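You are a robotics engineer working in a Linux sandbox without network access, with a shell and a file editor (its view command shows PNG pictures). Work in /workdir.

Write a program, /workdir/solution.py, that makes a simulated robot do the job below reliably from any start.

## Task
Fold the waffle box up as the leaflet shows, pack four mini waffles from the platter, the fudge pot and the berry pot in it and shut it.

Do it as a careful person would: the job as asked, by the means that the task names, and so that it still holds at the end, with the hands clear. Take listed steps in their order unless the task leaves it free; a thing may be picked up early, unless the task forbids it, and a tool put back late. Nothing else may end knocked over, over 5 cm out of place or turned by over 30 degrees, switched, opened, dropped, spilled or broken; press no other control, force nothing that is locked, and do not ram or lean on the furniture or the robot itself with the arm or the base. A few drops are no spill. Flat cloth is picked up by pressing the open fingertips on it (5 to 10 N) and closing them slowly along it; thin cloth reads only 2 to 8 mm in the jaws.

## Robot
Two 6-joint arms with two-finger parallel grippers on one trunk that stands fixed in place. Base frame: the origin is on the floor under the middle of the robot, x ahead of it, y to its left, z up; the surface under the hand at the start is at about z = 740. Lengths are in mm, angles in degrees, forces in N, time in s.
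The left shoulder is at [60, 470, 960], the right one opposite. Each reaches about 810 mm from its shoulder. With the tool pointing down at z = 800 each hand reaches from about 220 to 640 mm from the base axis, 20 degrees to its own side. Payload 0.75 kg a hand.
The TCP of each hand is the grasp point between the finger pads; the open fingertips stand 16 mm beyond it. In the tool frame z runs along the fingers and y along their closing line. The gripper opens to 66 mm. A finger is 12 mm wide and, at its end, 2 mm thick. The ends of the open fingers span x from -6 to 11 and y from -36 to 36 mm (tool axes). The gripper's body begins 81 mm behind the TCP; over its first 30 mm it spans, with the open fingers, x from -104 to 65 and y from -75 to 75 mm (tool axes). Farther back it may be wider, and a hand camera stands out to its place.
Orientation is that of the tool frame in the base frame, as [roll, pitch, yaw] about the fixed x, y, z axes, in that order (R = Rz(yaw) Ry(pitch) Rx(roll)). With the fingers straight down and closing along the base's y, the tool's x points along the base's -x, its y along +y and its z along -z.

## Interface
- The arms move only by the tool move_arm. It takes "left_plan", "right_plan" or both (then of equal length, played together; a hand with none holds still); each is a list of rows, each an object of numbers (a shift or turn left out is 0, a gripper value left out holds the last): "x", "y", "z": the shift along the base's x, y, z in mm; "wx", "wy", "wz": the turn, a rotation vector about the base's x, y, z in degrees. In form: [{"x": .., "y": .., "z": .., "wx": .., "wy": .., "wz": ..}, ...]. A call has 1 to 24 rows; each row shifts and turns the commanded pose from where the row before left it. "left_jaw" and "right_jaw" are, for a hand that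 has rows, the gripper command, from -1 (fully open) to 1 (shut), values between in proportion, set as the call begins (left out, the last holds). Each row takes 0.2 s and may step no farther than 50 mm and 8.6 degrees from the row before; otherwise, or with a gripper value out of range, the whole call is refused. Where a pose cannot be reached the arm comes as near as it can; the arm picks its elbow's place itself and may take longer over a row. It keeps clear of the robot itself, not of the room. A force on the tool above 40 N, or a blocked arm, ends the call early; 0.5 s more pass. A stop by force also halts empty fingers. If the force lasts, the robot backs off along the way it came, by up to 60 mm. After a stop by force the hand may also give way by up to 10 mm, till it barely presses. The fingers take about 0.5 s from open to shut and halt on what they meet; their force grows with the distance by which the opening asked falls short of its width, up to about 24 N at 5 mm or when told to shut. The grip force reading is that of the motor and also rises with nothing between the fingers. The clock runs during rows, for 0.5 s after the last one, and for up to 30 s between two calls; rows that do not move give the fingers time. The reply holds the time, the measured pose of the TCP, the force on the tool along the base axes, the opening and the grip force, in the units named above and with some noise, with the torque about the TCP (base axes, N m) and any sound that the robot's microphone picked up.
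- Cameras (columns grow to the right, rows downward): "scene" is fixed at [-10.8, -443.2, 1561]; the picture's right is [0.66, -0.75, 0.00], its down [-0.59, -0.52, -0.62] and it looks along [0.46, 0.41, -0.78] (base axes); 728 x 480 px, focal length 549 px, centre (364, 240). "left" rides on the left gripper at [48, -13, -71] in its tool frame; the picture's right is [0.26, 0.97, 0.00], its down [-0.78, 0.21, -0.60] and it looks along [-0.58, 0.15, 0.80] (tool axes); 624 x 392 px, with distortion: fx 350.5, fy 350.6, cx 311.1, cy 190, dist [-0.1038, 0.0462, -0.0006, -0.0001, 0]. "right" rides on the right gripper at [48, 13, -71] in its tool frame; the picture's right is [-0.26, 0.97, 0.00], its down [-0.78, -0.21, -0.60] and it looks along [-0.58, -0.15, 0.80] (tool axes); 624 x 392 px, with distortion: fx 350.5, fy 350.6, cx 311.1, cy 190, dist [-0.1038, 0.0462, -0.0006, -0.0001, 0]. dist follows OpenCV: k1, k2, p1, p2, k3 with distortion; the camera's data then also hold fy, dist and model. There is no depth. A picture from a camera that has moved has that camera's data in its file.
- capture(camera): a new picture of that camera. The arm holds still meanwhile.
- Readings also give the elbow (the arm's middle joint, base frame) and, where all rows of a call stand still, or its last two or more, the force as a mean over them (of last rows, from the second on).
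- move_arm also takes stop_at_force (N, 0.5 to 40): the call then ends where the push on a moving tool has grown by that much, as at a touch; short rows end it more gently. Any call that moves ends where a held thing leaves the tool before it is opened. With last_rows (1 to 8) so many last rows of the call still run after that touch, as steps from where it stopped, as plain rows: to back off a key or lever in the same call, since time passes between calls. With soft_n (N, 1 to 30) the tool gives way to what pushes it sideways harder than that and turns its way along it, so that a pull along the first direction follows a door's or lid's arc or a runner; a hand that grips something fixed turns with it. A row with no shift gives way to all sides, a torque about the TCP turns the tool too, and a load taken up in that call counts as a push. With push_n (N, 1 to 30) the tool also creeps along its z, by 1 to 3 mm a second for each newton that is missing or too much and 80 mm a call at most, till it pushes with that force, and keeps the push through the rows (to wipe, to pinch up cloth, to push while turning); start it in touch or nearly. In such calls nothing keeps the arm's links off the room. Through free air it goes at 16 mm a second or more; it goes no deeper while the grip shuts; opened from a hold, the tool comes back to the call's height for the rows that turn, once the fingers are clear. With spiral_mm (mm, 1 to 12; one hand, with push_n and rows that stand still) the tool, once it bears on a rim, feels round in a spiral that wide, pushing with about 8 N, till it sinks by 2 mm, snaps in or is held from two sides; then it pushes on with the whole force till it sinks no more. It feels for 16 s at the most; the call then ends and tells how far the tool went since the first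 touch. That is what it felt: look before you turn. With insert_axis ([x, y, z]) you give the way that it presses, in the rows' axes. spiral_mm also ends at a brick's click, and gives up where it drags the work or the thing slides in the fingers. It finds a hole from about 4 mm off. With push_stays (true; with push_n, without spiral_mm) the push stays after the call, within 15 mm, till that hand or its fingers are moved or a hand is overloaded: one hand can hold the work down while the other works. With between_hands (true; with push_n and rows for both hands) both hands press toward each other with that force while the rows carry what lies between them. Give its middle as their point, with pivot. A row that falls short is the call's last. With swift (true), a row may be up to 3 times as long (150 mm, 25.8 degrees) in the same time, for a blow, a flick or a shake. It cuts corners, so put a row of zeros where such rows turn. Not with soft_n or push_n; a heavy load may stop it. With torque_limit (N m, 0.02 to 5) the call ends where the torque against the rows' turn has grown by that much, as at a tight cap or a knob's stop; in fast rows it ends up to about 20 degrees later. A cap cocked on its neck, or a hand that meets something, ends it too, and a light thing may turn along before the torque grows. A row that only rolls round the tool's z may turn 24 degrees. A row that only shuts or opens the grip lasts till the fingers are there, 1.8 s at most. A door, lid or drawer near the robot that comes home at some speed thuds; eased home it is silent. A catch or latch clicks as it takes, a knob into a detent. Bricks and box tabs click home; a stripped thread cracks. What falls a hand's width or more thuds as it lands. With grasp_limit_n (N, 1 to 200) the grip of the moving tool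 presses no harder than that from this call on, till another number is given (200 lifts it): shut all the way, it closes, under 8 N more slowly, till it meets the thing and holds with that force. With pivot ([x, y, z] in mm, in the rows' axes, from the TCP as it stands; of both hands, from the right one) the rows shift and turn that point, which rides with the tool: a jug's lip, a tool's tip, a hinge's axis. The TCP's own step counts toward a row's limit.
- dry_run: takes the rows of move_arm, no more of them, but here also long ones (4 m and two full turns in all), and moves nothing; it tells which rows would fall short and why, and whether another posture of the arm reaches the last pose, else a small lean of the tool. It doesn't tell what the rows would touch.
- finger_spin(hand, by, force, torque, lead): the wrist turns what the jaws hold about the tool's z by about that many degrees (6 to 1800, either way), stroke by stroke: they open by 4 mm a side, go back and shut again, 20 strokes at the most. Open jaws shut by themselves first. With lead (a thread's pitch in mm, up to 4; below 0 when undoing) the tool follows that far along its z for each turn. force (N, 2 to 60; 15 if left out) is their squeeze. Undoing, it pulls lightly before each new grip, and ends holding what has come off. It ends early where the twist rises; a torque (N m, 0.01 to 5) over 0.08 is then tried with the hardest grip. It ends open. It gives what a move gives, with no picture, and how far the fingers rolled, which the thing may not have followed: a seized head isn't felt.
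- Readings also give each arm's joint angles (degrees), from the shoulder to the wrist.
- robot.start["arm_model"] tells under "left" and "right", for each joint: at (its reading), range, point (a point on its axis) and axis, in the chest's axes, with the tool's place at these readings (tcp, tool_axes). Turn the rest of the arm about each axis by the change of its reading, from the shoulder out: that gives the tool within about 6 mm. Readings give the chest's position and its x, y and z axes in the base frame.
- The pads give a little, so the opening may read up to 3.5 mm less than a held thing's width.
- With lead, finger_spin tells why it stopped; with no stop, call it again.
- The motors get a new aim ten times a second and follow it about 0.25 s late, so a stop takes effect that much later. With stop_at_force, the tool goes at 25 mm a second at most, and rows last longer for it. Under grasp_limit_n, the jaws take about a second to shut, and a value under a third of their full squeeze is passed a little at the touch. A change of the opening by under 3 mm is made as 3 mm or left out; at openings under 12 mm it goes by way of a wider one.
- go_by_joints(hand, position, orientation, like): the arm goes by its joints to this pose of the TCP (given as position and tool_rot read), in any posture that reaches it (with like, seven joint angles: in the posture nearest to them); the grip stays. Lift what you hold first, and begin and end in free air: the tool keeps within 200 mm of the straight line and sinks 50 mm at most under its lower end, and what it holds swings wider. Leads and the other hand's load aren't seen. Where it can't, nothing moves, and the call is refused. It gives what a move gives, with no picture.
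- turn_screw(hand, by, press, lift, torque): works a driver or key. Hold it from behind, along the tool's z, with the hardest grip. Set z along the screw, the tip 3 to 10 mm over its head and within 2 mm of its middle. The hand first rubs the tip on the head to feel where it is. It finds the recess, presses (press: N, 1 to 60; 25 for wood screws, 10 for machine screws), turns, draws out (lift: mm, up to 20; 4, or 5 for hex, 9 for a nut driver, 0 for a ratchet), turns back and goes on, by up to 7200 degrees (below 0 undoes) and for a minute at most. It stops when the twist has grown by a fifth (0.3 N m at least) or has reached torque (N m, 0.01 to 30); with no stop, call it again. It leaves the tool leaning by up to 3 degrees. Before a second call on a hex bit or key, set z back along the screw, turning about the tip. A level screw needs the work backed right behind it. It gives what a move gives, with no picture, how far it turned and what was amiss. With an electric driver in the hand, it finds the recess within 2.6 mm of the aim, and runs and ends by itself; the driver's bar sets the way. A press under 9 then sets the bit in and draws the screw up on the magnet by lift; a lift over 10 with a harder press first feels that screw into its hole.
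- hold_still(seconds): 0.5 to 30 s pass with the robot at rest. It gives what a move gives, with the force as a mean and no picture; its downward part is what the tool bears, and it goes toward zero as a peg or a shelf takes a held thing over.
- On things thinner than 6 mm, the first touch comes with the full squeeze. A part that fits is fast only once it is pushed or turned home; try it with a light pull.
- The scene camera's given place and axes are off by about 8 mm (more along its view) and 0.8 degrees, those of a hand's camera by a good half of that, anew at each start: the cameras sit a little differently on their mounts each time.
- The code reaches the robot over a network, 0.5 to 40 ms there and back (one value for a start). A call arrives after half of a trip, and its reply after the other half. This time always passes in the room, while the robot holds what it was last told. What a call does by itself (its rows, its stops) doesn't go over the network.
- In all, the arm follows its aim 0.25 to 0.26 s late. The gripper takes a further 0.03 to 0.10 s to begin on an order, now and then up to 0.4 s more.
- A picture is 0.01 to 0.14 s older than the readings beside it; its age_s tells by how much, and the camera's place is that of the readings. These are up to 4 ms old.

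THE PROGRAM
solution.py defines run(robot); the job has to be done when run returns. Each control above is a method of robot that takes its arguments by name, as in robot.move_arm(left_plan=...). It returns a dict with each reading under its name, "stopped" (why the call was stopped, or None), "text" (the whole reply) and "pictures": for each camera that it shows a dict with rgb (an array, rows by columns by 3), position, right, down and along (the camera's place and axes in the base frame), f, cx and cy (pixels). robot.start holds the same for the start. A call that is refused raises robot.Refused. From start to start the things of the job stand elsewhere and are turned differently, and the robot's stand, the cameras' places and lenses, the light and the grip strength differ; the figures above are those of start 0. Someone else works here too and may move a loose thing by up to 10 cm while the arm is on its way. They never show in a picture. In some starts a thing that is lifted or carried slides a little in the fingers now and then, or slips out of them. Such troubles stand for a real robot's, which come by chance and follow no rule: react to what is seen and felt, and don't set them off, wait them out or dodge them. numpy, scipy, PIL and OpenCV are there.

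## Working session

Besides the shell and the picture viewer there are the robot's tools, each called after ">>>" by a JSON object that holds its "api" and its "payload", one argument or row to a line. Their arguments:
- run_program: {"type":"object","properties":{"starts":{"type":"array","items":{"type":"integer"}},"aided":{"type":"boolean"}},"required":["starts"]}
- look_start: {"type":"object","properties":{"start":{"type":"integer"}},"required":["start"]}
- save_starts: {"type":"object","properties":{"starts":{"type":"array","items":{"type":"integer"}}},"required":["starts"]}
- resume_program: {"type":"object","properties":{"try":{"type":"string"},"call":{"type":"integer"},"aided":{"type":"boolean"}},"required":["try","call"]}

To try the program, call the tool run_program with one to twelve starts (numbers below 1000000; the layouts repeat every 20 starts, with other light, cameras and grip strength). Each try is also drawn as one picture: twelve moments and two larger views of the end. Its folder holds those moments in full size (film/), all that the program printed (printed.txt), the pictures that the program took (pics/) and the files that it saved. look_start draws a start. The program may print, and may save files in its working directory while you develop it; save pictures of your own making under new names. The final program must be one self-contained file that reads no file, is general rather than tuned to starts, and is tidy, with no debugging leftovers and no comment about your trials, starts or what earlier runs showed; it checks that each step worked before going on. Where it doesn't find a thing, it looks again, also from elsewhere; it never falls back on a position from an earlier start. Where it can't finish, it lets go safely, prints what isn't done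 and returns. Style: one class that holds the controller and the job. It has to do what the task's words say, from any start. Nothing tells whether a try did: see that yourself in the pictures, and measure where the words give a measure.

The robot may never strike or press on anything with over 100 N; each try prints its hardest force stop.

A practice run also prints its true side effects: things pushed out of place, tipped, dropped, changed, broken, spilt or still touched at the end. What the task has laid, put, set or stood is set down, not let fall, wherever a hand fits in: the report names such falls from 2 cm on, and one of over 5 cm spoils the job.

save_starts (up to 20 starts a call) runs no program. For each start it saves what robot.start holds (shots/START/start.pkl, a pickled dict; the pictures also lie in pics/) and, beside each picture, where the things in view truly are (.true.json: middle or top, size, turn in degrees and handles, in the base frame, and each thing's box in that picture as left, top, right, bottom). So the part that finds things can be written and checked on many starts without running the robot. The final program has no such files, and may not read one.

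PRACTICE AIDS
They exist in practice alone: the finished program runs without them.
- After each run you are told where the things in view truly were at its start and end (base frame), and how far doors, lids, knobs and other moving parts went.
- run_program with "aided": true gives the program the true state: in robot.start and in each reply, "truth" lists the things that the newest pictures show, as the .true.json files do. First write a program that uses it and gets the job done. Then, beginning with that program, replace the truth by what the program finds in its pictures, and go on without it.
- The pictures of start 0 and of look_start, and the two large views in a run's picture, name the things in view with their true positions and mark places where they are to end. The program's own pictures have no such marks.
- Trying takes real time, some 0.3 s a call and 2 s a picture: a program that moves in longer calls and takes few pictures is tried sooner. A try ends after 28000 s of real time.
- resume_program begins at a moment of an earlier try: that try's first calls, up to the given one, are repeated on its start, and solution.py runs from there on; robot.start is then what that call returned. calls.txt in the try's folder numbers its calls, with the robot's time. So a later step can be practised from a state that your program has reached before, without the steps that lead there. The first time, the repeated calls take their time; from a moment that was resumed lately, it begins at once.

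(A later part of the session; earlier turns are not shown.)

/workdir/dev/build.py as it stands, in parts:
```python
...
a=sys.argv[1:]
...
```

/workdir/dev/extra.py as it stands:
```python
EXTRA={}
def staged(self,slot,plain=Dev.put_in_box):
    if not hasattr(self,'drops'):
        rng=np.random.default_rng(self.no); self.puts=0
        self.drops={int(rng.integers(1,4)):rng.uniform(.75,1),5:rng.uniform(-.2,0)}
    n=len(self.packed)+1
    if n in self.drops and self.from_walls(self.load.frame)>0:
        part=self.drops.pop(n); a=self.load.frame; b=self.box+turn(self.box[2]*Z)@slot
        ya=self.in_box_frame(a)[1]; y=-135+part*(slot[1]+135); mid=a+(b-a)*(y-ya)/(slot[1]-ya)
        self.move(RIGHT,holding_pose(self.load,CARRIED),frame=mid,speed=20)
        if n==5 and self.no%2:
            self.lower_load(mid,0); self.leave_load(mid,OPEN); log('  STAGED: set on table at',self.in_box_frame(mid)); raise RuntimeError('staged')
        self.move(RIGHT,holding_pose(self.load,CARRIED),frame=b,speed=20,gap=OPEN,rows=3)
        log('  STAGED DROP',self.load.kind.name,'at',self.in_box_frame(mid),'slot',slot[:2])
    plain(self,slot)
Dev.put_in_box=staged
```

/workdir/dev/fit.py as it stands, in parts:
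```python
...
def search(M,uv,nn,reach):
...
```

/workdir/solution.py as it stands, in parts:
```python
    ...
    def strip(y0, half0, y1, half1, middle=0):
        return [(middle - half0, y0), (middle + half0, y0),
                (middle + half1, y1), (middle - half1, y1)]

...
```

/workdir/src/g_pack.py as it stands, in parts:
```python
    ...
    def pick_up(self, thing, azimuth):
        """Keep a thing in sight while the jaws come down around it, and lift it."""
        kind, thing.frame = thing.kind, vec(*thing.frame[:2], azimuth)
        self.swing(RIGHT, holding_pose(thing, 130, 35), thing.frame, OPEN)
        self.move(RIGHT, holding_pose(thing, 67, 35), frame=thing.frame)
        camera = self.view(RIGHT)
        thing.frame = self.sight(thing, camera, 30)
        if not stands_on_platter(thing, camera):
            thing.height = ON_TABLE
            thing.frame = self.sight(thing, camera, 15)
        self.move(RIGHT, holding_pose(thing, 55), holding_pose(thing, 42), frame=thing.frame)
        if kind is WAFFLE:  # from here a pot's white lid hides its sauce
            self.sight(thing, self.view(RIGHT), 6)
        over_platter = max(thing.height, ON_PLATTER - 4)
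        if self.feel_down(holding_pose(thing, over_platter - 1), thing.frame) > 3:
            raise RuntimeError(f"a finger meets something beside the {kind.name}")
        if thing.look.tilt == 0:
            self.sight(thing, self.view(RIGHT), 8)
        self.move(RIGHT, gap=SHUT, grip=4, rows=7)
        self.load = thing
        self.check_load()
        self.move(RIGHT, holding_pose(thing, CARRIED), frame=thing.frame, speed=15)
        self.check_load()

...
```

View /tmp/m.png

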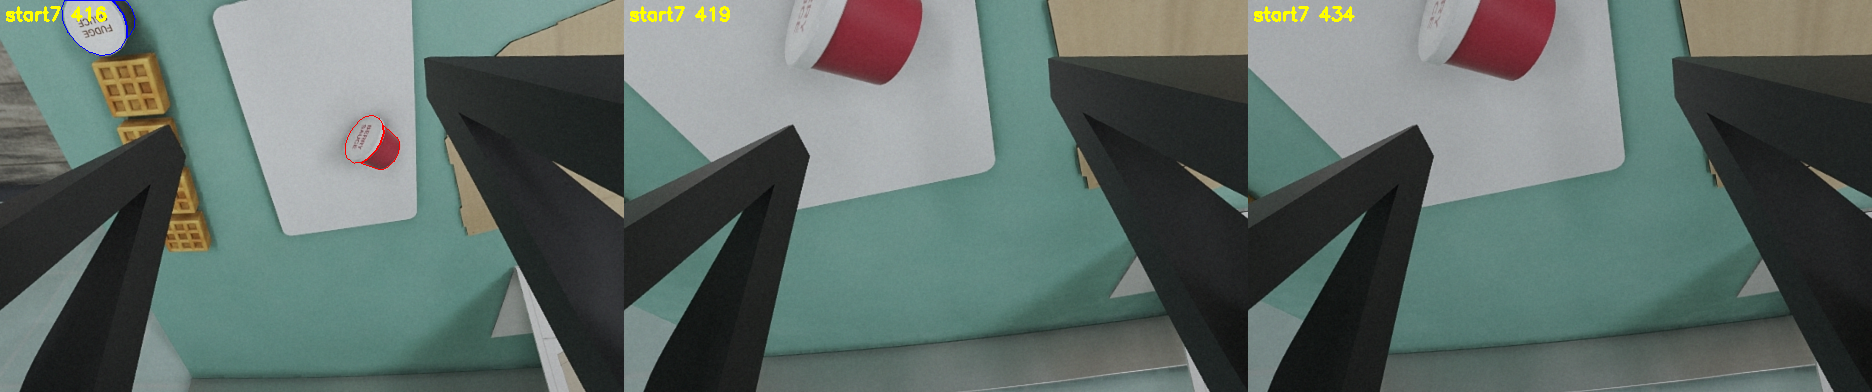

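```bash
cd /workdir && sed -i 's/self.sight(thing, camera, 30)/self.sight(thing, camera, 25)/' src/g_pack.py && echo 'EXTRA={}' > dev/extra.py && python3 dev/build.py final && awk 'length>100{print FILENAME": "FNR}' solution.py; python3 - <<'E'
import ast,re,builtins
src=open('/workdir/solution.py').read(); T=ast.parse(src)
defs=[n.name for n in ast.walk(T) if isinstance(n,(ast.FunctionDef,ast.ClassDef))]+[t.id for n in T.body if isinstance(n,ast.Assign) for x in n.targets for t in ast.walk(x) if isinstance(t,ast.Name)]
defs+=[(a.asname or a.name) for n in T.body if isinstance(n,(ast.Import,ast.ImportFrom)) for a in n.names]
print('unused',[d for d in set(defs) if len(re.findall(r'\b'+d+r'\b',src))<2])
print([l.strip() for l in src.splitlines() if re.search(r'\b(start \d|trial run|run \d|debug|open\(|pickle|truth)',l)])
E
diff <(cat /tmp/solution_122.py) solution.py | grep -c '^[<>]'; sed -n '/def free_place/,/def finger_room/p;/def sight/,/def lower_load/p' solution.py; sed -n 1,22p solution.py; cp solution.py /tmp/solution_128.py; cp -r src /tmp/src_128
```

```text
1874 lines
unused ['__init__']
[]
302
    def free_place(self, kind, things):
        """The place nearest to a slot where a thing, and the fingers on it, fit between others."""
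        places = table_grid((-54, 55), (-34, 39), 2)[..., :2].reshape(-1, 2)
        room = np.full(len(places), 3.0)
        for thing in things:
            skew = wrap(thing.frame[2] - self.box[2], 90) if thing.kind is WAFFLE else 0
            half = thing.kind.width / 2 * (cos(skew) + abs(sin(skew)))
            between = np.abs(places - self.in_box_frame(thing.frame)) - half
            for extent in (kind.width / 2, vec(10, kind.width / 2 + 9)):
                room = np.minimum(room, (between - extent).max(1))
        cost = np.min([np.linalg.norm(places - slot, axis=1) + index
                       for index, slot in enumerate(kind.slots)], 0) - 3 * room
        fits = room > (-3 if kind is POT else -1)  # a pot's lid may overhang the waffles
        if not fits.any():
            raise RuntimeError(f"the box has no room left for a {kind.name}")
        return vec(*places[np.where(fits, cost, np.inf).argmin()], 0)

    def finger_room(self, thing, azimuth, things):
    def sight(self, thing, camera, within):
        """The frame to grasp a thing in, from a close view; it must not have moved much."""
        if self.from_walls(thing.frame) < 0:  # seen from near by, the box's card looks baked too
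            return thing.frame
        frame, seen = thing.frame, fit_thing([thing.look], thing.frame, thing.height, camera)
        if not seen or apart(seen.frame, frame) > within:
            raise RuntimeError(f"the {thing.kind.name} is no longer where it was")
        skew = wrap(seen.frame[2] - frame[2], 90) if len(thing.look.yaws) > 1 else 0
        return vec(*seen.frame[:2], frame[2] + skew)

    def pick_up(self, thing, azimuth):
        """Keep a thing in sight while the jaws come down around it, and lift it."""
        kind, thing.frame = thing.kind, vec(*thing.frame[:2], azimuth)
        self.swing(RIGHT, holding_pose(thing, 130, 35), thing.frame, OPEN)
        self.move(RIGHT, holding_pose(thing, 67, 35), frame=thing.frame)
        camera = self.view(RIGHT)
        thing.frame = self.sight(thing, camera, 25)
        if not stands_on_platter(thing, camera):
            thing.height = ON_TABLE
            thing.frame = self.sight(thing, camera, 15)
        self.move(RIGHT, holding_pose(thing, 55), holding_pose(thing, 42), frame=thing.frame)
        if kind is WAFFLE:  # from here a pot's white lid hides its sauce
            self.sight(thing, self.view(RIGHT), 6)
        over_platter = max(thing.height, ON_PLATTER - 4)
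        if self.feel_down(holding_pose(thing, over_platter - 1), thing.frame) > 3:
            raise RuntimeError(f"a finger meets something beside the {kind.name}")
        if thing.look.tilt == 0:
            self.sight(thing, self.view(RIGHT), 8)
        self.move(RIGHT, gap=SHUT, grip=4, rows=7)
        self.load = thing
        self.check_load()
        self.move(RIGHT, holding_pose(thing, CARRIED), frame=thing.frame, speed=15)
        self.check_load()

    def lower_load(self, frame, height):
"""Fold the waffle box, pack four waffles and two pots in it, and shut it.

Lengths are in mm, angles in degrees, forces in N. Places are given in the box's frame unless
said otherwise: its origin lies on the table under the middle of the box's floor, y runs toward
the lid and x away from the robot. A pose is (place, axes, tip): the point `tip` of the tool is
at `place` and the tool's axes are the columns of `axes`.
"""
import re
from contextlib import suppress
from functools import partial
from types import SimpleNamespace

import cv2
import numpy as np
from scipy.spatial.transform import Rotation

LEFT, RIGHT, SCENE = "left", "right", "scene"
HANDS = (LEFT, RIGHT)
TABLE = 740.0        # height of the table top
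TABLE_EDGE = 290.0   # from this x on there is table under the work
TRIES = 6            # for each step of the job
X, Y, Z = np.eye(3)
```

>>> {"api": "run_program", "payload": {
  "starts": [1024,1025,1026,1027,1028,1029,1030,1031,1032,1033,1034,1035]
}}

```text
start 1024: the program ran to its end; ended at 1572 s after 879 calls; force stops 0; side effects: none; picture: runs/128_start1024/film.png
truly, at the start (base frame, mm): waffle box middle [448.0, 82.0, 741.0], turned -8.0 degrees; mini waffle middle [487.0, -230.0, 758.0], turned -98.0 degrees; waffle box inside top [448.0, 83.0, 743.0], turned -8.0 degrees; mini waffle middle [393.0, -305.0, 758.0], turned -99.0 degrees; mini waffle middle [401.0, -221.0, 758.0], turned -94.0 degrees; mini waffle middle [479.0, -313.0, 758.0], turned -93.0 degrees; fudge pot middle [573.0, -238.0, 764.0], turned -87.0 degrees; berry pot middle [564.0, -322.0, 764.0], turned -107.0 degrees; waffle box left front ear middle [314.0, -22.0, 741.0], turned to -0.0 degrees (shut 90.0, open 0.0); waffle box left side middle [332.0, 99.0, 741.0], turned to 0.0 degrees (shut 90.0, open 0.0); waffle box front wall middle [430.0, -39.0, 741.0], turned to -0.0 degrees (shut 90.0, open 0.0); waffle box wall top middle [426.0, -68.0, 741.0], turned to -0.0 degrees (shut 90.0, open 0.0); waffle box inner wall middle [421.0, -96.0, 741.0], turned to 0.0 degrees (shut 90.0, open 0.0); waffle box left back ear middle [350.0, 219.0, 741.0], turned to 0.0 degrees (shut 90.0, open 0.0); platter middle [482.0, -271.0, 744.0], turned -96.0 degrees; waffle box right front ear middle [546.0, -57.0, 741.0], turned to -0.0 degrees (shut 90.0, open 0.0)
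truly, at the end (base frame, mm): waffle box middle [368.0, -29.0, 741.0], turned 3.0 degrees; waffle box inside top [368.0, -27.0, 743.0], turned 3.0 degrees; platter middle [482.0, -271.0, 744.0], turned -96.0 degrees; waffle box wall top middle [373.0, -122.0, 793.0], turned to 89.8 degrees (shut 90.0, open 0.0); waffle box front wall middle [373.0, -126.0, 767.0], turned to 89.4 degrees (shut 90.0, open 0.0); waffle box inner wall middle [373.0, -118.0, 767.0], turned to 89.4 degrees (shut 90.0, open 0.0); waffle box lid flap middle [373.0, -114.0, 765.0], turned to 85.5 degrees (shut 90.0, open 0.0); waffle box back wall middle [362.0, 69.0, 767.0], turned to 87.6 degrees (shut 90.0, open 0.0); waffle box lid middle [367.0, -22.0, 789.0], turned to 94.3 degrees (shut 90.0, open 0.0); waffle box left side middle [276.0, -34.0, 767.0], turned to 90.0 degrees (shut 90.0, open 0.0); waffle box left lid wing middle [280.0, -30.0, 769.0], turned to 88.7 degrees (shut 90.0, open 0.0)
truly, parts that move: waffle box left front ear turns from 90 (shut) to 0 (open) degrees: -0 at the start, -14.5 to 146.1 on the way, 89.6 at the end; waffle box left side turns from 90 (shut) to 0 (open) degrees: 0 at the start, 0 to 143 on the way, 90 at the end; waffle box front wall turns from 90 (shut) to 0 (open) degrees: -0 at the start, -0.2 to 90.8 on the way, 89.4 at the end; waffle box wall top turns from 90 (shut) to 0 (open) degrees: -0 at the start, -0 to 97.9 on the way, 89.8 at the end; waffle box inner wall turns from 90 (shut) to 0 (open) degrees: 0 at the start, -1.2 to 102.9 on the way, 89.4 at the end; waffle box left back ear turns from 90 (shut) to 0 (open) degrees: 0 at the start, -14.8 to 146.4 on the way, 90 at the end; waffle box right front ear turns from 90 (shut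) to 0 (open) degrees: -0 at the start, -18 to 145.8 on the way, 89.6 at the end; waffle box left lid wing turns from 90 (shut) to 0 (open) degrees: 0 at the start, 0 to 149.4 on the way, 88.7 at the end
The box is folded, packed and shut.

start 1025: the program ran to its end; ended at 1553 s after 854 calls; force stops 0; side effects: none; picture: runs/128_start1025/film.png
truly, at the start (base frame, mm): waffle box middle [456.0, 29.0, 741.0], turned -1.0 degrees; mini waffle middle [456.0, -351.0, 758.0], turned -71.0 degrees; waffle box inside top [457.0, 31.0, 743.0], turned -1.0 degrees; mini waffle middle [433.0, -270.0, 758.0], turned -76.0 degrees; mini waffle middle [373.0, -375.0, 758.0], turned -77.0 degrees; mini waffle middle [350.0, -294.0, 758.0], turned -72.0 degrees; fudge pot middle [516.0, -247.0, 764.0], turned -65.0 degrees; berry pot middle [539.0, -327.0, 764.0], turned -85.0 degrees; waffle box left side middle [339.0, 31.0, 741.0], turned to 0.0 degrees (shut 90.0, open 0.0); waffle box left front ear middle [337.0, -91.0, 741.0], turned to -0.0 degrees (shut 90.0, open 0.0); waffle box left back ear middle [342.0, 153.0, 741.0], turned to 0.0 degrees (shut 90.0, open 0.0); waffle box front wall middle [454.0, -93.0, 741.0], turned to -0.0 degrees (shut 90.0, open 0.0); waffle box wall top middle [454.0, -122.0, 741.0], turned to -0.0 degrees (shut 90.0, open 0.0); waffle box inner wall middle [453.0, -150.0, 741.0], turned to 0.0 degrees (shut 90.0, open 0.0); waffle box back wall middle [459.0, 151.0, 741.0], turned to -0.0 degrees (shut 90.0, open 0.0); platter middle [443.0, -311.0, 744.0], turned -74.0 degrees
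truly, at the end (base frame, mm): waffle box middle [370.0, -33.0, 741.0], turned 4.0 degrees; platter middle [443.0, -311.0, 744.0], turned -74.0 degrees; waffle box wall top middle [376.0, -126.0, 793.0], turned to 89.0 degrees (shut 90.0, open 0.0); waffle box front wall middle [376.0, -130.0, 767.0], turned to 89.4 degrees (shut 90.0, open 0.0); waffle box inner wall middle [376.0, -123.0, 768.0], turned to 90.2 degrees (shut 90.0, open 0.0); waffle box back wall middle [364.0, 64.0, 767.0], turned to 87.5 degrees (shut 90.0, open 0.0); waffle box lid middle [369.0, -26.0, 792.0], turned to 92.5 degrees (shut 90.0, open 0.0); waffle box left side middle [278.0, -39.0, 767.0], turned to 89.6 degrees (shut 90.0, open 0.0); waffle box left lid wing middle [282.0, -35.0, 772.0], turned to 88.5 degrees (shut 90.0, open 0.0); waffle box right lid wing middle [456.0, -24.0, 772.0], turned to 90.6 degrees (shut 90.0, open 0.0); waffle box right side middle [461.0, -27.0, 767.0], turned to 89.7 degrees (shut 90.0, open 0.0)
truly, parts that move: waffle box left side turns from 90 (shut) to 0 (open) degrees: 0 at the start, 0 to 143.5 on the way, 89.6 at the end; waffle box left front ear turns from 90 (shut) to 0 (open) degrees: -0 at the start, -16.8 to 146.2 on the way, 89.6 at the end; waffle box left back ear turns from 90 (shut) to 0 (open) degrees: 0 at the start, -17.1 to 147 on the way, 90.1 at the end; waffle box front wall turns from 90 (shut) to 0 (open) degrees: -0 at the start, -0.2 to 90.6 on the way, 89.4 at the end; waffle box wall top turns from 90 (shut) to 0 (open) degrees: -0 at the start, -0 to 97.3 on the way, 89 at the end; waffle box inner wall turns from 90 (shut) to 0 (open) degrees: 0 at the start, 0 to 107.8 on the way, 90.2 at the end; waffle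 box back wall turns from 90 (shut) to 0 (open) degrees: -0 at the start, -1.2 to 90.5 on the way, 87.5 at the end; waffle box left lid wing turns from 90 (shut) to 0 (open) degrees: 0 at the start, -0.5 to 148.6 on the way, 88.5 at the end
The box is folded, packed and shut.

start 1026: the program ran to its end; ended at 1560 s after 872 calls; force stops 0; side effects: none; picture: runs/128_start1026/film.png
truly, at the start (base frame, mm): waffle box middle [442.0, 42.0, 741.0], turned -23.0 degrees; mini waffle middle [461.0, -344.0, 758.0], turned -81.0 degrees; waffle box inside top [443.0, 44.0, 743.0], turned -23.0 degrees; mini waffle middle [376.0, -353.0, 758.0], turned -87.0 degrees; mini waffle middle [452.0, -260.0, 758.0], turned -86.0 degrees; mini waffle middle [366.0, -270.0, 758.0], turned -82.0 degrees; fudge pot middle [537.0, -251.0, 764.0], turned -75.0 degrees; berry pot middle [547.0, -334.0, 764.0], turned -95.0 degrees; waffle box left front ear middle [287.0, -25.0, 741.0], turned to -0.0 degrees (shut 90.0, open 0.0); waffle box left side middle [334.0, 88.0, 741.0], turned to 0.0 degrees (shut 90.0, open 0.0); waffle box front wall middle [394.0, -70.0, 741.0], turned to -0.0 degrees (shut 90.0, open 0.0); waffle box wall top middle [383.0, -97.0, 741.0], turned to -0.0 degrees (shut 90.0, open 0.0); waffle box inner wall middle [372.0, -123.0, 741.0], turned to 0.0 degrees (shut 90.0, open 0.0); platter middle [456.0, -302.0, 744.0], turned -84.0 degrees; waffle box left back ear middle [381.0, 200.0, 741.0], turned to 0.0 degrees (shut 90.0, open 0.0); waffle box right front ear middle [502.0, -116.0, 741.0], turned to -0.0 degrees (shut 90.0, open 0.0)
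truly, at the end (base frame, mm): waffle box middle [372.0, -29.0, 741.0], turned 2.0 degrees; platter middle [456.0, -302.0, 744.0], turned -84.0 degrees; waffle box wall top middle [375.0, -122.0, 793.0], turned to 86.4 degrees (shut 90.0, open 0.0); waffle box front wall middle [375.0, -125.0, 767.0], turned to 89.5 degrees (shut 90.0, open 0.0); waffle box inner wall middle [375.0, -118.0, 768.0], turned to 92.8 degrees (shut 90.0, open 0.0); waffle box lid flap middle [375.0, -114.0, 772.0], turned to 87.3 degrees (shut 90.0, open 0.0); waffle box back wall middle [369.0, 69.0, 767.0], turned to 87.5 degrees (shut 90.0, open 0.0); waffle box lid middle [372.0, -22.0, 793.0], turned to 92.4 degrees (shut 90.0, open 0.0); waffle box left side middle [281.0, -31.0, 767.0], turned to 90.8 degrees (shut 90.0, open 0.0); waffle box left lid wing middle [285.0, -28.0, 773.0], turned to 88.6 degrees (shut 90.0, open 0.0); waffle box right lid wing middle [459.0, -22.0, 773.0], turned to 89.7 degrees (shut 90.0, open 0.0)
truly, parts that move: waffle box left front ear turns from 90 (shut) to 0 (open) degrees: -0 at the start, -17.5 to 147.1 on the way, 89.6 at the end; waffle box left side turns from 90 (shut) to 0 (open) degrees: 0 at the start, 0 to 143.8 on the way, 90.8 at the end; waffle box front wall turns from 90 (shut) to 0 (open) degrees: -0 at the start, -0.2 to 90.6 on the way, 89.5 at the end; waffle box wall top turns from 90 (shut) to 0 (open) degrees: -0 at the start, -0 to 98.4 on the way, 86.4 at the end; waffle box inner wall turns from 90 (shut) to 0 (open) degrees: 0 at the start, -1.4 to 102.3 on the way, 92.8 at the end; waffle box left back ear turns from 90 (shut) to 0 (open) degrees: 0 at the start, -17.8 to 146.6 on the way, 90 at the end; waffle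 box right front ear turns from 90 (shut) to 0 (open) degrees: -0 at the start, -19.8 to 147.6 on the way, 89.6 at the end; waffle box left lid wing turns from 90 (shut) to 0 (open) degrees: 0 at the start, -3.4 to 148.6 on the way, 88.6 at the end
The box is folded, packed and shut.

start 1027: the program ran to its end; ended at 1624 s after 899 calls; force stops 0; side effects: none; picture: runs/128_start1027/film.png
truly, at the start (base frame, mm): waffle box middle [439.0, 25.0, 741.0], turned 20.0 degrees; mini waffle middle [343.0, -276.0, 758.0], turned -80.0 degrees; waffle box inside top [439.0, 27.0, 743.0], turned 20.0 degrees; mini waffle middle [355.0, -359.0, 758.0], turned -85.0 degrees; mini waffle middle [440.0, -347.0, 758.0], turned -79.0 degrees; mini waffle middle [428.0, -264.0, 758.0], turned -84.0 degrees; fudge pot middle [513.0, -252.0, 764.0], turned -73.0 degrees; berry pot middle [525.0, -335.0, 764.0], turned -93.0 degrees; waffle box left side middle [329.0, -15.0, 741.0], turned to 0.0 degrees (shut 90.0, open 0.0); waffle box left back ear middle [287.0, 99.0, 741.0], turned to 0.0 degrees (shut 90.0, open 0.0); waffle box left front ear middle [372.0, -130.0, 741.0], turned to -0.0 degrees (shut 90.0, open 0.0); waffle box back wall middle [397.0, 140.0, 741.0], turned to -0.0 degrees (shut 90.0, open 0.0); platter middle [433.0, -306.0, 744.0], turned -82.0 degrees; waffle box front wall middle [482.0, -89.0, 741.0], turned to -0.0 degrees (shut 90.0, open 0.0); waffle box wall top middle [492.0, -116.0, 741.0], turned to -0.0 degrees (shut 90.0, open 0.0); waffle box inner wall middle [502.0, -143.0, 741.0], turned to 0.0 degrees (shut 90.0, open 0.0)
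truly, at the end (base frame, mm): waffle box middle [365.0, -28.0, 741.0], turned 3.0 degrees; platter middle [433.0, -306.0, 744.0], turned -82.0 degrees; waffle box wall top middle [370.0, -121.0, 793.0], turned to 86.5 degrees (shut 90.0, open 0.0); waffle box front wall middle [370.0, -125.0, 767.0], turned to 89.4 degrees (shut 90.0, open 0.0); waffle box inner wall middle [370.0, -118.0, 768.0], turned to 92.7 degrees (shut 90.0, open 0.0); waffle box back wall middle [360.0, 70.0, 767.0], turned to 87.5 degrees (shut 90.0, open 0.0); waffle box lid middle [365.0, -21.0, 792.0], turned to 92.6 degrees (shut 90.0, open 0.0); waffle box left side middle [274.0, -33.0, 767.0], turned to 89.7 degrees (shut 90.0, open 0.0); waffle box left lid wing middle [278.0, -29.0, 772.0], turned to 89.5 degrees (shut 90.0, open 0.0)
truly, parts that move: waffle box left side turns from 90 (shut) to 0 (open) degrees: 0 at the start, 0 to 144.1 on the way, 89.7 at the end; waffle box left back ear turns from 90 (shut) to 0 (open) degrees: 0 at the start, -18.6 to 147.4 on the way, 90.1 at the end; waffle box left front ear turns from 90 (shut) to 0 (open) degrees: -0 at the start, -18.2 to 147.4 on the way, 89.6 at the end; waffle box back wall turns from 90 (shut) to 0 (open) degrees: -0 at the start, -0.7 to 90.5 on the way, 87.5 at the end; waffle box front wall turns from 90 (shut) to 0 (open) degrees: -0 at the start, -0.2 to 90.6 on the way, 89.4 at the end; waffle box wall top turns from 90 (shut) to 0 (open) degrees: -0 at the start, -0 to 98 on the way, 86.5 at the end; waffle box inner wall turns from 90 (shut) to 0 (open) degrees: 0 at the start, -1.3 to 109.5 on the way, 92.7 at the end; waffle box lid flap turns from 90 (shut) to 0 (open) degrees: 0 at the start, -24.1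 to 113.2 on the way, 87.1 at the end
The box is folded, packed and shut.

start 1028: the program ran to its end; ended at 1512 s after 839 calls; force stops 0; side effects: none; picture: runs/128_start1028/film.png
truly, at the start (base frame, mm): waffle box middle [460.0, 90.0, 741.0], turned -9.0 degrees; mini waffle middle [465.0, -321.0, 758.0], turned -88.0 degrees; waffle box inside top [460.0, 91.0, 743.0], turned -9.0 degrees; mini waffle middle [381.0, -235.0, 758.0], turned -89.0 degrees; mini waffle middle [379.0, -319.0, 758.0], turned -94.0 degrees; mini waffle middle [467.0, -237.0, 758.0], turned -93.0 degrees; fudge pot middle [553.0, -238.0, 764.0], turned -82.0 degrees; berry pot middle [551.0, -322.0, 764.0], turned -102.0 degrees; waffle box left front ear middle [325.0, -13.0, 741.0], turned to -0.0 degrees (shut 90.0, open 0.0); waffle box left side middle [344.0, 108.0, 741.0], turned to 0.0 degrees (shut 90.0, open 0.0); waffle box front wall middle [441.0, -31.0, 741.0], turned to -0.0 degrees (shut 90.0, open 0.0); waffle box wall top middle [436.0, -60.0, 741.0], turned to -0.0 degrees (shut 90.0, open 0.0); waffle box inner wall middle [432.0, -88.0, 741.0], turned to 0.0 degrees (shut 90.0, open 0.0); platter middle [465.0, -279.0, 744.0], turned -91.0 degrees; waffle box right front ear middle [556.0, -49.0, 741.0], turned to -0.0 degrees (shut 90.0, open 0.0); waffle box left back ear middle [363.0, 228.0, 741.0], turned to 0.0 degrees (shut 90.0, open 0.0)
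truly, at the end (base frame, mm): waffle box middle [364.0, -32.0, 741.0], turned 2.0 degrees; waffle box inside top [364.0, -30.0, 743.0], turned 2.0 degrees; platter middle [465.0, -279.0, 744.0], turned -91.0 degrees; waffle box wall top middle [368.0, -125.0, 793.0], turned to 86.6 degrees (shut 90.0, open 0.0); waffle box front wall middle [368.0, -129.0, 767.0], turned to 89.5 degrees (shut 90.0, open 0.0); waffle box inner wall middle [368.0, -122.0, 768.0], turned to 92.6 degrees (shut 90.0, open 0.0); waffle box back wall middle [360.0, 66.0, 767.0], turned to 87.6 degrees (shut 90.0, open 0.0); waffle box lid middle [364.0, -25.0, 789.0], turned to 94.4 degrees (shut 90.0, open 0.0); waffle box left side middle [273.0, -36.0, 767.0], turned to 90.1 degrees (shut 90.0, open 0.0); waffle box left lid wing middle [277.0, -31.0, 769.0], turned to 89.7 degrees (shut 90.0, open 0.0)
truly, parts that move: waffle box left front ear turns from 90 (shut) to 0 (open) degrees: -0 at the start, -19.6 to 146.7 on the way, 89.6 at the end; waffle box left side turns from 90 (shut) to 0 (open) degrees: 0 at the start, 0 to 144.6 on the way, 90.1 at the end; waffle box front wall turns from 90 (shut) to 0 (open) degrees: -0 at the start, -0.2 to 90.5 on the way, 89.5 at the end; waffle box wall top turns from 90 (shut) to 0 (open) degrees: -0 at the start, -0 to 97.6 on the way, 86.6 at the end; waffle box inner wall turns from 90 (shut) to 0 (open) degrees: 0 at the start, -1.3 to 109.3 on the way, 92.6 at the end; waffle box right front ear turns from 90 (shut) to 0 (open) degrees: -0 at the start, -21.8 to 146.9 on the way, 89.6 at the end; waffle box left back ear turns from 90 (shut) to 0 (open) degrees: 0 at the start, -20 to 147.2 on the way, 89.9 at the end; waffle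 box left lid wing turns from 90 (shut) to 0 (open) degrees: 0 at the start, -3.4 to 150.9 on the way, 89.7 at the end
The box is folded, packed and shut.

start 1029: the program ran to its end; ended at 1571 s after 886 calls; force stops 0; side effects: none; picture: runs/128_start1029/film.png
truly, at the start (base frame, mm): waffle box middle [380.0, 55.0, 741.0], turned -30.0 degrees; mini waffle middle [431.0, -255.0, 758.0], turned -86.0 degrees; waffle box inside top [381.0, 57.0, 743.0], turned -30.0 degrees; mini waffle middle [345.0, -264.0, 758.0], turned -82.0 degrees; mini waffle middle [354.0, -348.0, 758.0], turned -87.0 degrees; mini waffle middle [439.0, -339.0, 758.0], turned -81.0 degrees; fudge pot middle [516.0, -246.0, 764.0], turned -75.0 degrees; berry pot middle [525.0, -330.0, 764.0], turned -95.0 degrees; waffle box front wall middle [319.0, -51.0, 741.0], turned to -0.0 degrees (shut 90.0, open 0.0); waffle box wall top middle [305.0, -76.0, 741.0], turned to -0.0 degrees (shut 90.0, open 0.0); waffle box inner wall middle [291.0, -100.0, 741.0], turned to 0.0 degrees (shut 90.0, open 0.0); waffle box right front ear middle [420.0, -109.0, 741.0], turned to -0.0 degrees (shut 90.0, open 0.0); waffle box right side middle [482.0, -3.0, 741.0], turned to 0.0 degrees (shut 90.0, open 0.0); waffle box left front ear middle [218.0, 7.0, 741.0], turned to -0.0 degrees (shut 90.0, open 0.0); waffle box left side middle [279.0, 114.0, 741.0], turned to 0.0 degrees (shut 90.0, open 0.0); waffle box back wall middle [441.0, 161.0, 741.0], turned to -0.0 degrees (shut 90.0, open 0.0)
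truly, at the end (base frame, mm): waffle box middle [368.0, -25.0, 741.0], turned 4.0 degrees; platter middle [434.0, -297.0, 744.0], turned -84.0 degrees; waffle box wall top middle [374.0, -118.0, 793.0], turned to 86.2 degrees (shut 90.0, open 0.0); waffle box front wall middle [374.0, -121.0, 767.0], turned to 89.5 degrees (shut 90.0, open 0.0); waffle box inner wall middle [374.0, -114.0, 768.0], turned to 93.0 degrees (shut 90.0, open 0.0); waffle box back wall middle [362.0, 73.0, 767.0], turned to 87.6 degrees (shut 90.0, open 0.0); waffle box lid middle [368.0, -18.0, 790.0], turned to 94.1 degrees (shut 90.0, open 0.0); waffle box left side middle [277.0, -31.0, 767.0], turned to 90.7 degrees (shut 90.0, open 0.0); waffle box left lid wing middle [281.0, -26.0, 769.0], turned to 89.8 degrees (shut 90.0, open 0.0)
truly, parts that move: waffle box front wall turns from 90 (shut) to 0 (open) degrees: -0 at the start, -0.2 to 90.6 on the way, 89.5 at the end; waffle box wall top turns from 90 (shut) to 0 (open) degrees: -0 at the start, -0 to 97.8 on the way, 86.2 at the end; waffle box inner wall turns from 90 (shut) to 0 (open) degrees: 0 at the start, -1.3 to 101.5 on the way, 93 at the end; waffle box right front ear turns from 90 (shut) to 0 (open) degrees: -0 at the start, -20.3 to 147 on the way, 89.6 at the end; waffle box right side turns from 90 (shut) to 0 (open) degrees: 0 at the start, 0 to 144.9 on the way, 89.6 at the end; waffle box left front ear turns from 90 (shut) to 0 (open) degrees: -0 at the start, -18.8 to 147.6 on the way, 89.6 at the end; waffle box left side turns from 90 (shut) to 0 (open) degrees: 0 at the start, 0 to 144.3 on the way, 90.7 at the end; waffle box back wall turns from 90 (shut) to 0 (open) degrees: -0 at the start, -0.7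 to 90.5 on the way, 87.6 at the end
The box is folded, packed and shut.

start 1030: the program ran to its end; ended at 1589 s after 888 calls; force stops 0; side effects: none; picture: runs/128_start1030/film.png
truly, at the start (base frame, mm): waffle box middle [459.0, 1.0, 741.0], turned 1.0 degrees; mini waffle middle [436.0, -268.0, 758.0], turned -99.0 degrees; waffle box inside top [459.0, 2.0, 743.0], turned 1.0 degrees; mini waffle middle [340.0, -340.0, 758.0], turned -100.0 degrees; mini waffle middle [351.0, -257.0, 758.0], turned -95.0 degrees; mini waffle middle [425.0, -351.0, 758.0], turned -94.0 degrees; fudge pot middle [521.0, -279.0, 764.0], turned -88.0 degrees; berry pot middle [511.0, -362.0, 764.0], turned -108.0 degrees; waffle box left side middle [342.0, -2.0, 741.0], turned to 0.0 degrees (shut 90.0, open 0.0); waffle box left front ear middle [345.0, -124.0, 741.0], turned to -0.0 degrees (shut 90.0, open 0.0); waffle box left back ear middle [340.0, 120.0, 741.0], turned to 0.0 degrees (shut 90.0, open 0.0); platter middle [430.0, -309.0, 744.0], turned -97.0 degrees; waffle box front wall middle [462.0, -122.0, 741.0], turned to -0.0 degrees (shut 90.0, open 0.0); waffle box wall top middle [463.0, -151.0, 741.0], turned to -0.0 degrees (shut 90.0, open 0.0); waffle box inner wall middle [463.0, -179.0, 741.0], turned to 0.0 degrees (shut 90.0, open 0.0); waffle box back wall middle [457.0, 123.0, 741.0], turned to -0.0 degrees (shut 90.0, open 0.0)
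truly, at the end (base frame, mm): waffle box middle [374.0, -27.0, 741.0], turned 2.0 degrees; platter middle [430.0, -309.0, 744.0], turned -97.0 degrees; waffle box wall top middle [378.0, -120.0, 793.0], turned to 89.5 degrees (shut 90.0, open 0.0); waffle box front wall middle [378.0, -123.0, 767.0], turned to 89.4 degrees (shut 90.0, open 0.0); waffle box inner wall middle [378.0, -116.0, 767.0], turned to 89.7 degrees (shut 90.0, open 0.0); waffle box lid flap middle [377.0, -112.0, 771.0], turned to 87.0 degrees (shut 90.0, open 0.0); waffle box back wall middle [370.0, 71.0, 767.0], turned to 87.5 degrees (shut 90.0, open 0.0); waffle box lid middle [373.0, -20.0, 792.0], turned to 92.7 degrees (shut 90.0, open 0.0); waffle box left side middle [282.0, -31.0, 767.0], turned to 90.0 degrees (shut 90.0, open 0.0); waffle box left lid wing middle [286.0, -27.0, 772.0], turned to 88.9 degrees (shut 90.0, open 0.0)
truly, parts that move: waffle box left side turns from 90 (shut) to 0 (open) degrees: 0 at the start, 0 to 143.8 on the way, 90 at the end; waffle box left front ear turns from 90 (shut) to 0 (open) degrees: -0 at the start, -17.4 to 145.3 on the way, 89.6 at the end; waffle box left back ear turns from 90 (shut) to 0 (open) degrees: 0 at the start, -17.7 to 146.9 on the way, 90 at the end; waffle box front wall turns from 90 (shut) to 0 (open) degrees: -0 at the start, -0.2 to 90.5 on the way, 89.4 at the end; waffle box wall top turns from 90 (shut) to 0 (open) degrees: -0 at the start, -0 to 97.7 on the way, 89.5 at the end; waffle box inner wall turns from 90 (shut) to 0 (open) degrees: 0 at the start, -1.2 to 104.6 on the way, 89.7 at the end; waffle box back wall turns from 90 (shut) to 0 (open) degrees: -0 at the start, -1 to 90.5 on the way, 87.5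 at the end; waffle box lid flap turns from 90 (shut) to 0 (open) degrees: 0 at the start, -23.3 to 114.5 on the way, 87 at the end
While trying to pack a waffle: the waffle is no longer where it was.
The box is folded, packed and shut.

start 1031: the program ran to its end; ended at 1520 s after 860 calls; force stops 0; side effects: none; picture: runs/128_start1031/film.png
truly, at the start (base frame, mm): waffle box middle [412.0, 48.0, 741.0], turned -7.0 degrees; mini waffle middle [353.0, -316.0, 758.0], turned -101.0 degrees; waffle box inside top [412.0, 50.0, 743.0], turned -7.0 degrees; mini waffle middle [449.0, -245.0, 758.0], turned -100.0 degrees; mini waffle middle [438.0, -328.0, 758.0], turned -95.0 degrees; mini waffle middle [364.0, -233.0, 758.0], turned -96.0 degrees; fudge pot middle [535.0, -256.0, 764.0], turned -89.0 degrees; berry pot middle [523.0, -339.0, 764.0], turned -109.0 degrees; waffle box left side middle [296.0, 63.0, 741.0], turned to 0.0 degrees (shut 90.0, open 0.0); waffle box left front ear middle [280.0, -58.0, 741.0], turned to -0.0 degrees (shut 90.0, open 0.0); waffle box front wall middle [396.0, -73.0, 741.0], turned to -0.0 degrees (shut 90.0, open 0.0); waffle box wall top middle [393.0, -102.0, 741.0], turned to -0.0 degrees (shut 90.0, open 0.0); waffle box inner wall middle [389.0, -130.0, 741.0], turned to 0.0 degrees (shut 90.0, open 0.0); waffle box left back ear middle [311.0, 184.0, 741.0], turned to 0.0 degrees (shut 90.0, open 0.0); waffle box back wall middle [428.0, 170.0, 741.0], turned to -0.0 degrees (shut 90.0, open 0.0); waffle box right side middle [528.0, 33.0, 741.0], turned to 0.0 degrees (shut 90.0, open 0.0)
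truly, at the end (base frame, mm): waffle box middle [367.0, -33.0, 741.0], turned 4.0 degrees; platter middle [443.0, -286.0, 744.0], turned -98.0 degrees; waffle box wall top middle [373.0, -127.0, 793.0], turned to 87.1 degrees (shut 90.0, open 0.0); waffle box front wall middle [373.0, -130.0, 767.0], turned to 89.4 degrees (shut 90.0, open 0.0); waffle box inner wall middle [372.0, -123.0, 768.0], turned to 92.1 degrees (shut 90.0, open 0.0); waffle box lid flap middle [372.0, -118.0, 772.0], turned to 87.2 degrees (shut 90.0, open 0.0); waffle box back wall middle [360.0, 64.0, 767.0], turned to 87.5 degrees (shut 90.0, open 0.0); waffle box lid middle [366.0, -26.0, 793.0], turned to 92.4 degrees (shut 90.0, open 0.0); waffle box left side middle [275.0, -39.0, 767.0], turned to 90.4 degrees (shut 90.0, open 0.0); waffle box left lid wing middle [279.0, -35.0, 772.0], turned to 89.7 degrees (shut 90.0, open 0.0); waffle box right lid wing middle [453.0, -24.0, 772.0], turned to 89.6 degrees (shut 90.0, open 0.0); waffle box right side middle [458.0, -27.0, 767.0], turned to 89.7 degrees (shut 90.0, open 0.0)
truly, parts that move: waffle box left side turns from 90 (shut) to 0 (open) degrees: 0 at the start, 0 to 143.5 on the way, 90.4 at the end; waffle box left front ear turns from 90 (shut) to 0 (open) degrees: -0 at the start, -16.6 to 147.2 on the way, 89.6 at the end; waffle box front wall turns from 90 (shut) to 0 (open) degrees: -0 at the start, -0.2 to 90.6 on the way, 89.4 at the end; waffle box wall top turns from 90 (shut) to 0 (open) degrees: -0 at the start, -0 to 98.1 on the way, 87.1 at the end; waffle box inner wall turns from 90 (shut) to 0 (open) degrees: 0 at the start, -1.3 to 101.4 on the way, 92.1 at the end; waffle box left back ear turns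 from 90 (shut) to 0 (open) degrees: 0 at the start, -17 to 146.5 on the way, 90 at the end; waffle box back wall turns from 90 (shut) to 0 (open) degrees: -0 at the start, -0.7 to 90.5 on the way, 87.5 at the end; waffle box right side turns from 90 (shut) to 0 (open) degrees: 0 at the start, 0 to 144.9 on the way, 89.7 at the end
While trying to pack a pot: a finger meets something beside the pot.
The box is folded, packed and shut.

start 1032: the program ran to its end; ended at 1586 s after 894 calls; force stops 0; side effects: none; picture: runs/128_start1032/film.png
truly, at the start (base frame, mm): waffle box middle [449.0, 68.0, 741.0], turned -27.0 degrees; mini waffle middle [426.0, -326.0, 758.0], turned -93.0 degrees; waffle box inside top [449.0, 70.0, 743.0], turned -27.0 degrees; mini waffle middle [341.0, -316.0, 758.0], turned -99.0 degrees; mini waffle middle [350.0, -233.0, 758.0], turned -94.0 degrees; mini waffle middle [435.0, -242.0, 758.0], turned -98.0 degrees; fudge pot middle [521.0, -252.0, 764.0], turned -87.0 degrees; berry pot middle [512.0, -335.0, 764.0], turned -107.0 degrees; waffle box left front ear middle [288.0, 13.0, 741.0], turned to -0.0 degrees (shut 90.0, open 0.0); waffle box front wall middle [393.0, -41.0, 741.0], turned to -0.0 degrees (shut 90.0, open 0.0); waffle box wall top middle [379.0, -66.0, 741.0], turned to -0.0 degrees (shut 90.0, open 0.0); waffle box left side middle [345.0, 122.0, 741.0], turned to 0.0 degrees (shut 90.0, open 0.0); waffle box inner wall middle [366.0, -92.0, 741.0], turned to 0.0 degrees (shut 90.0, open 0.0); waffle box right front ear middle [496.0, -94.0, 741.0], turned to -0.0 degrees (shut 90.0, open 0.0); waffle box left back ear middle [400.0, 230.0, 741.0], turned to 0.0 degrees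 (shut 90.0, open 0.0); waffle box right side middle [553.0, 14.0, 741.0], turned to 0.0 degrees (shut 90.0, open 0.0)
truly, at the end (base frame, mm): waffle box middle [370.0, -31.0, 741.0], turned 4.0 degrees; waffle box inside top [370.0, -30.0, 743.0], turned 4.0 degrees; platter middle [430.0, -284.0, 744.0], turned -96.0 degrees; waffle box wall top middle [377.0, -125.0, 792.0], turned to 91.3 degrees (shut 90.0, open 0.0); waffle box front wall middle [377.0, -128.0, 767.0], turned to 89.5 degrees (shut 90.0, open 0.0); waffle box inner wall middle [377.0, -121.0, 767.0], turned to 89.2 degrees (shut 90.0, open 0.0); waffle box back wall middle [363.0, 66.0, 767.0], turned to 87.6 degrees (shut 90.0, open 0.0); waffle box lid middle [370.0, -24.0, 789.0], turned to 94.4 degrees (shut 90.0, open 0.0); waffle box left side middle [279.0, -38.0, 767.0], turned to 90.3 degrees (shut 90.0, open 0.0); waffle box left lid wing middle [283.0, -33.0, 769.0], turned to 88.7 degrees (shut 90.0, open 0.0)
truly, parts that move: waffle box left front ear turns from 90 (shut) to 0 (open) degrees: -0 at the start, -17.5 to 146 on the way, 89.6 at the end; waffle box front wall turns from 90 (shut) to 0 (open) degrees: -0 at the start, -0.2 to 90.7 on the way, 89.5 at the end; waffle box wall top turns from 90 (shut) to 0 (open) degrees: -0 at the start, -0 to 98 on the way, 91.3 at the end; waffle box left side turns from 90 (shut) to 0 (open) degrees: 0 at the start, 0 to 143.9 on the way, 90.3 at the end; waffle box inner wall turns from 90 (shut) to 0 (open) degrees: 0 at the start, -1.3 to 103.9 on the way, 89.2 at the end; waffle box right front ear turns from 90 (shut) to 0 (open) degrees: -0 at the start, -18.7 to 147.4 on the way, 89.6 at the end; waffle box left back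 ear turns from 90 (shut) to 0 (open) degrees: 0 at the start, -17.9 to 146.3 on the way, 90 at the end; waffle box right side turns from 90 (shut) to 0 (open) degrees: 0 at the start, 0 to 144.3 on the way, 89.6 at the end
The box is folded, packed and shut.

start 1033: the program ran to its end; ended at 1500 s after 846 calls; force stops 0; side effects: none; picture: runs/128_start1033/film.png
truly, at the start (base frame, mm): waffle box middle [448.0, 97.0, 741.0], turned -8.0 degrees; mini waffle middle [378.0, -224.0, 758.0], turned -106.0 degrees; waffle box inside top [449.0, 99.0, 743.0], turned -8.0 degrees; mini waffle middle [460.0, -250.0, 758.0], turned -110.0 degrees; mini waffle middle [352.0, -304.0, 758.0], turned -111.0 degrees; mini waffle middle [434.0, -330.0, 758.0], turned -105.0 degrees; fudge pot middle [542.0, -277.0, 764.0], turned -99.0 degrees; berry pot middle [516.0, -357.0, 764.0], turned -119.0 degrees; platter middle [446.0, -290.0, 744.0], turned -108.0 degrees; waffle box left front ear middle [316.0, -9.0, 741.0], turned to -0.0 degrees (shut 90.0, open 0.0); waffle box front wall middle [432.0, -24.0, 741.0], turned to -0.0 degrees (shut 90.0, open 0.0); waffle box left side middle [332.0, 112.0, 741.0], turned to 0.0 degrees (shut 90.0, open 0.0); waffle box wall top middle [429.0, -53.0, 741.0], turned to -0.0 degrees (shut 90.0, open 0.0); waffle box inner wall middle [425.0, -81.0, 741.0], turned to 0.0 degrees (shut 90.0, open 0.0); waffle box right front ear middle [548.0, -40.0, 741.0], turned to -0.0 degrees (shut 90.0, open 0.0); waffle box left back ear middle [348.0, 233.0, 741.0], turned to 0.0 degrees (shut 90.0, open 0.0)
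truly, at the end (base frame, mm): waffle box middle [368.0, -28.0, 741.0], turned 4.0 degrees; platter middle [446.0, -290.0, 744.0], turned -108.0 degrees; waffle box wall top middle [374.0, -121.0, 793.0], turned to 89.4 degrees (shut 90.0, open 0.0); waffle box front wall middle [374.0, -125.0, 767.0], turned to 89.4 degrees (shut 90.0, open 0.0); waffle box inner wall middle [373.0, -117.0, 767.0], turned to 89.8 degrees (shut 90.0, open 0.0); waffle box lid flap middle [373.0, -113.0, 771.0], turned to 87.0 degrees (shut 90.0, open 0.0); waffle box back wall middle [362.0, 70.0, 767.0], turned to 87.5 degrees (shut 90.0, open 0.0); waffle box lid middle [367.0, -21.0, 792.0], turned to 92.7 degrees (shut 90.0, open 0.0); waffle box left side middle [277.0, -34.0, 767.0], turned to 90.4 degrees (shut 90.0, open 0.0); waffle box left lid wing middle [280.0, -30.0, 772.0], turned to 89.5 degrees (shut 90.0, open 0.0)
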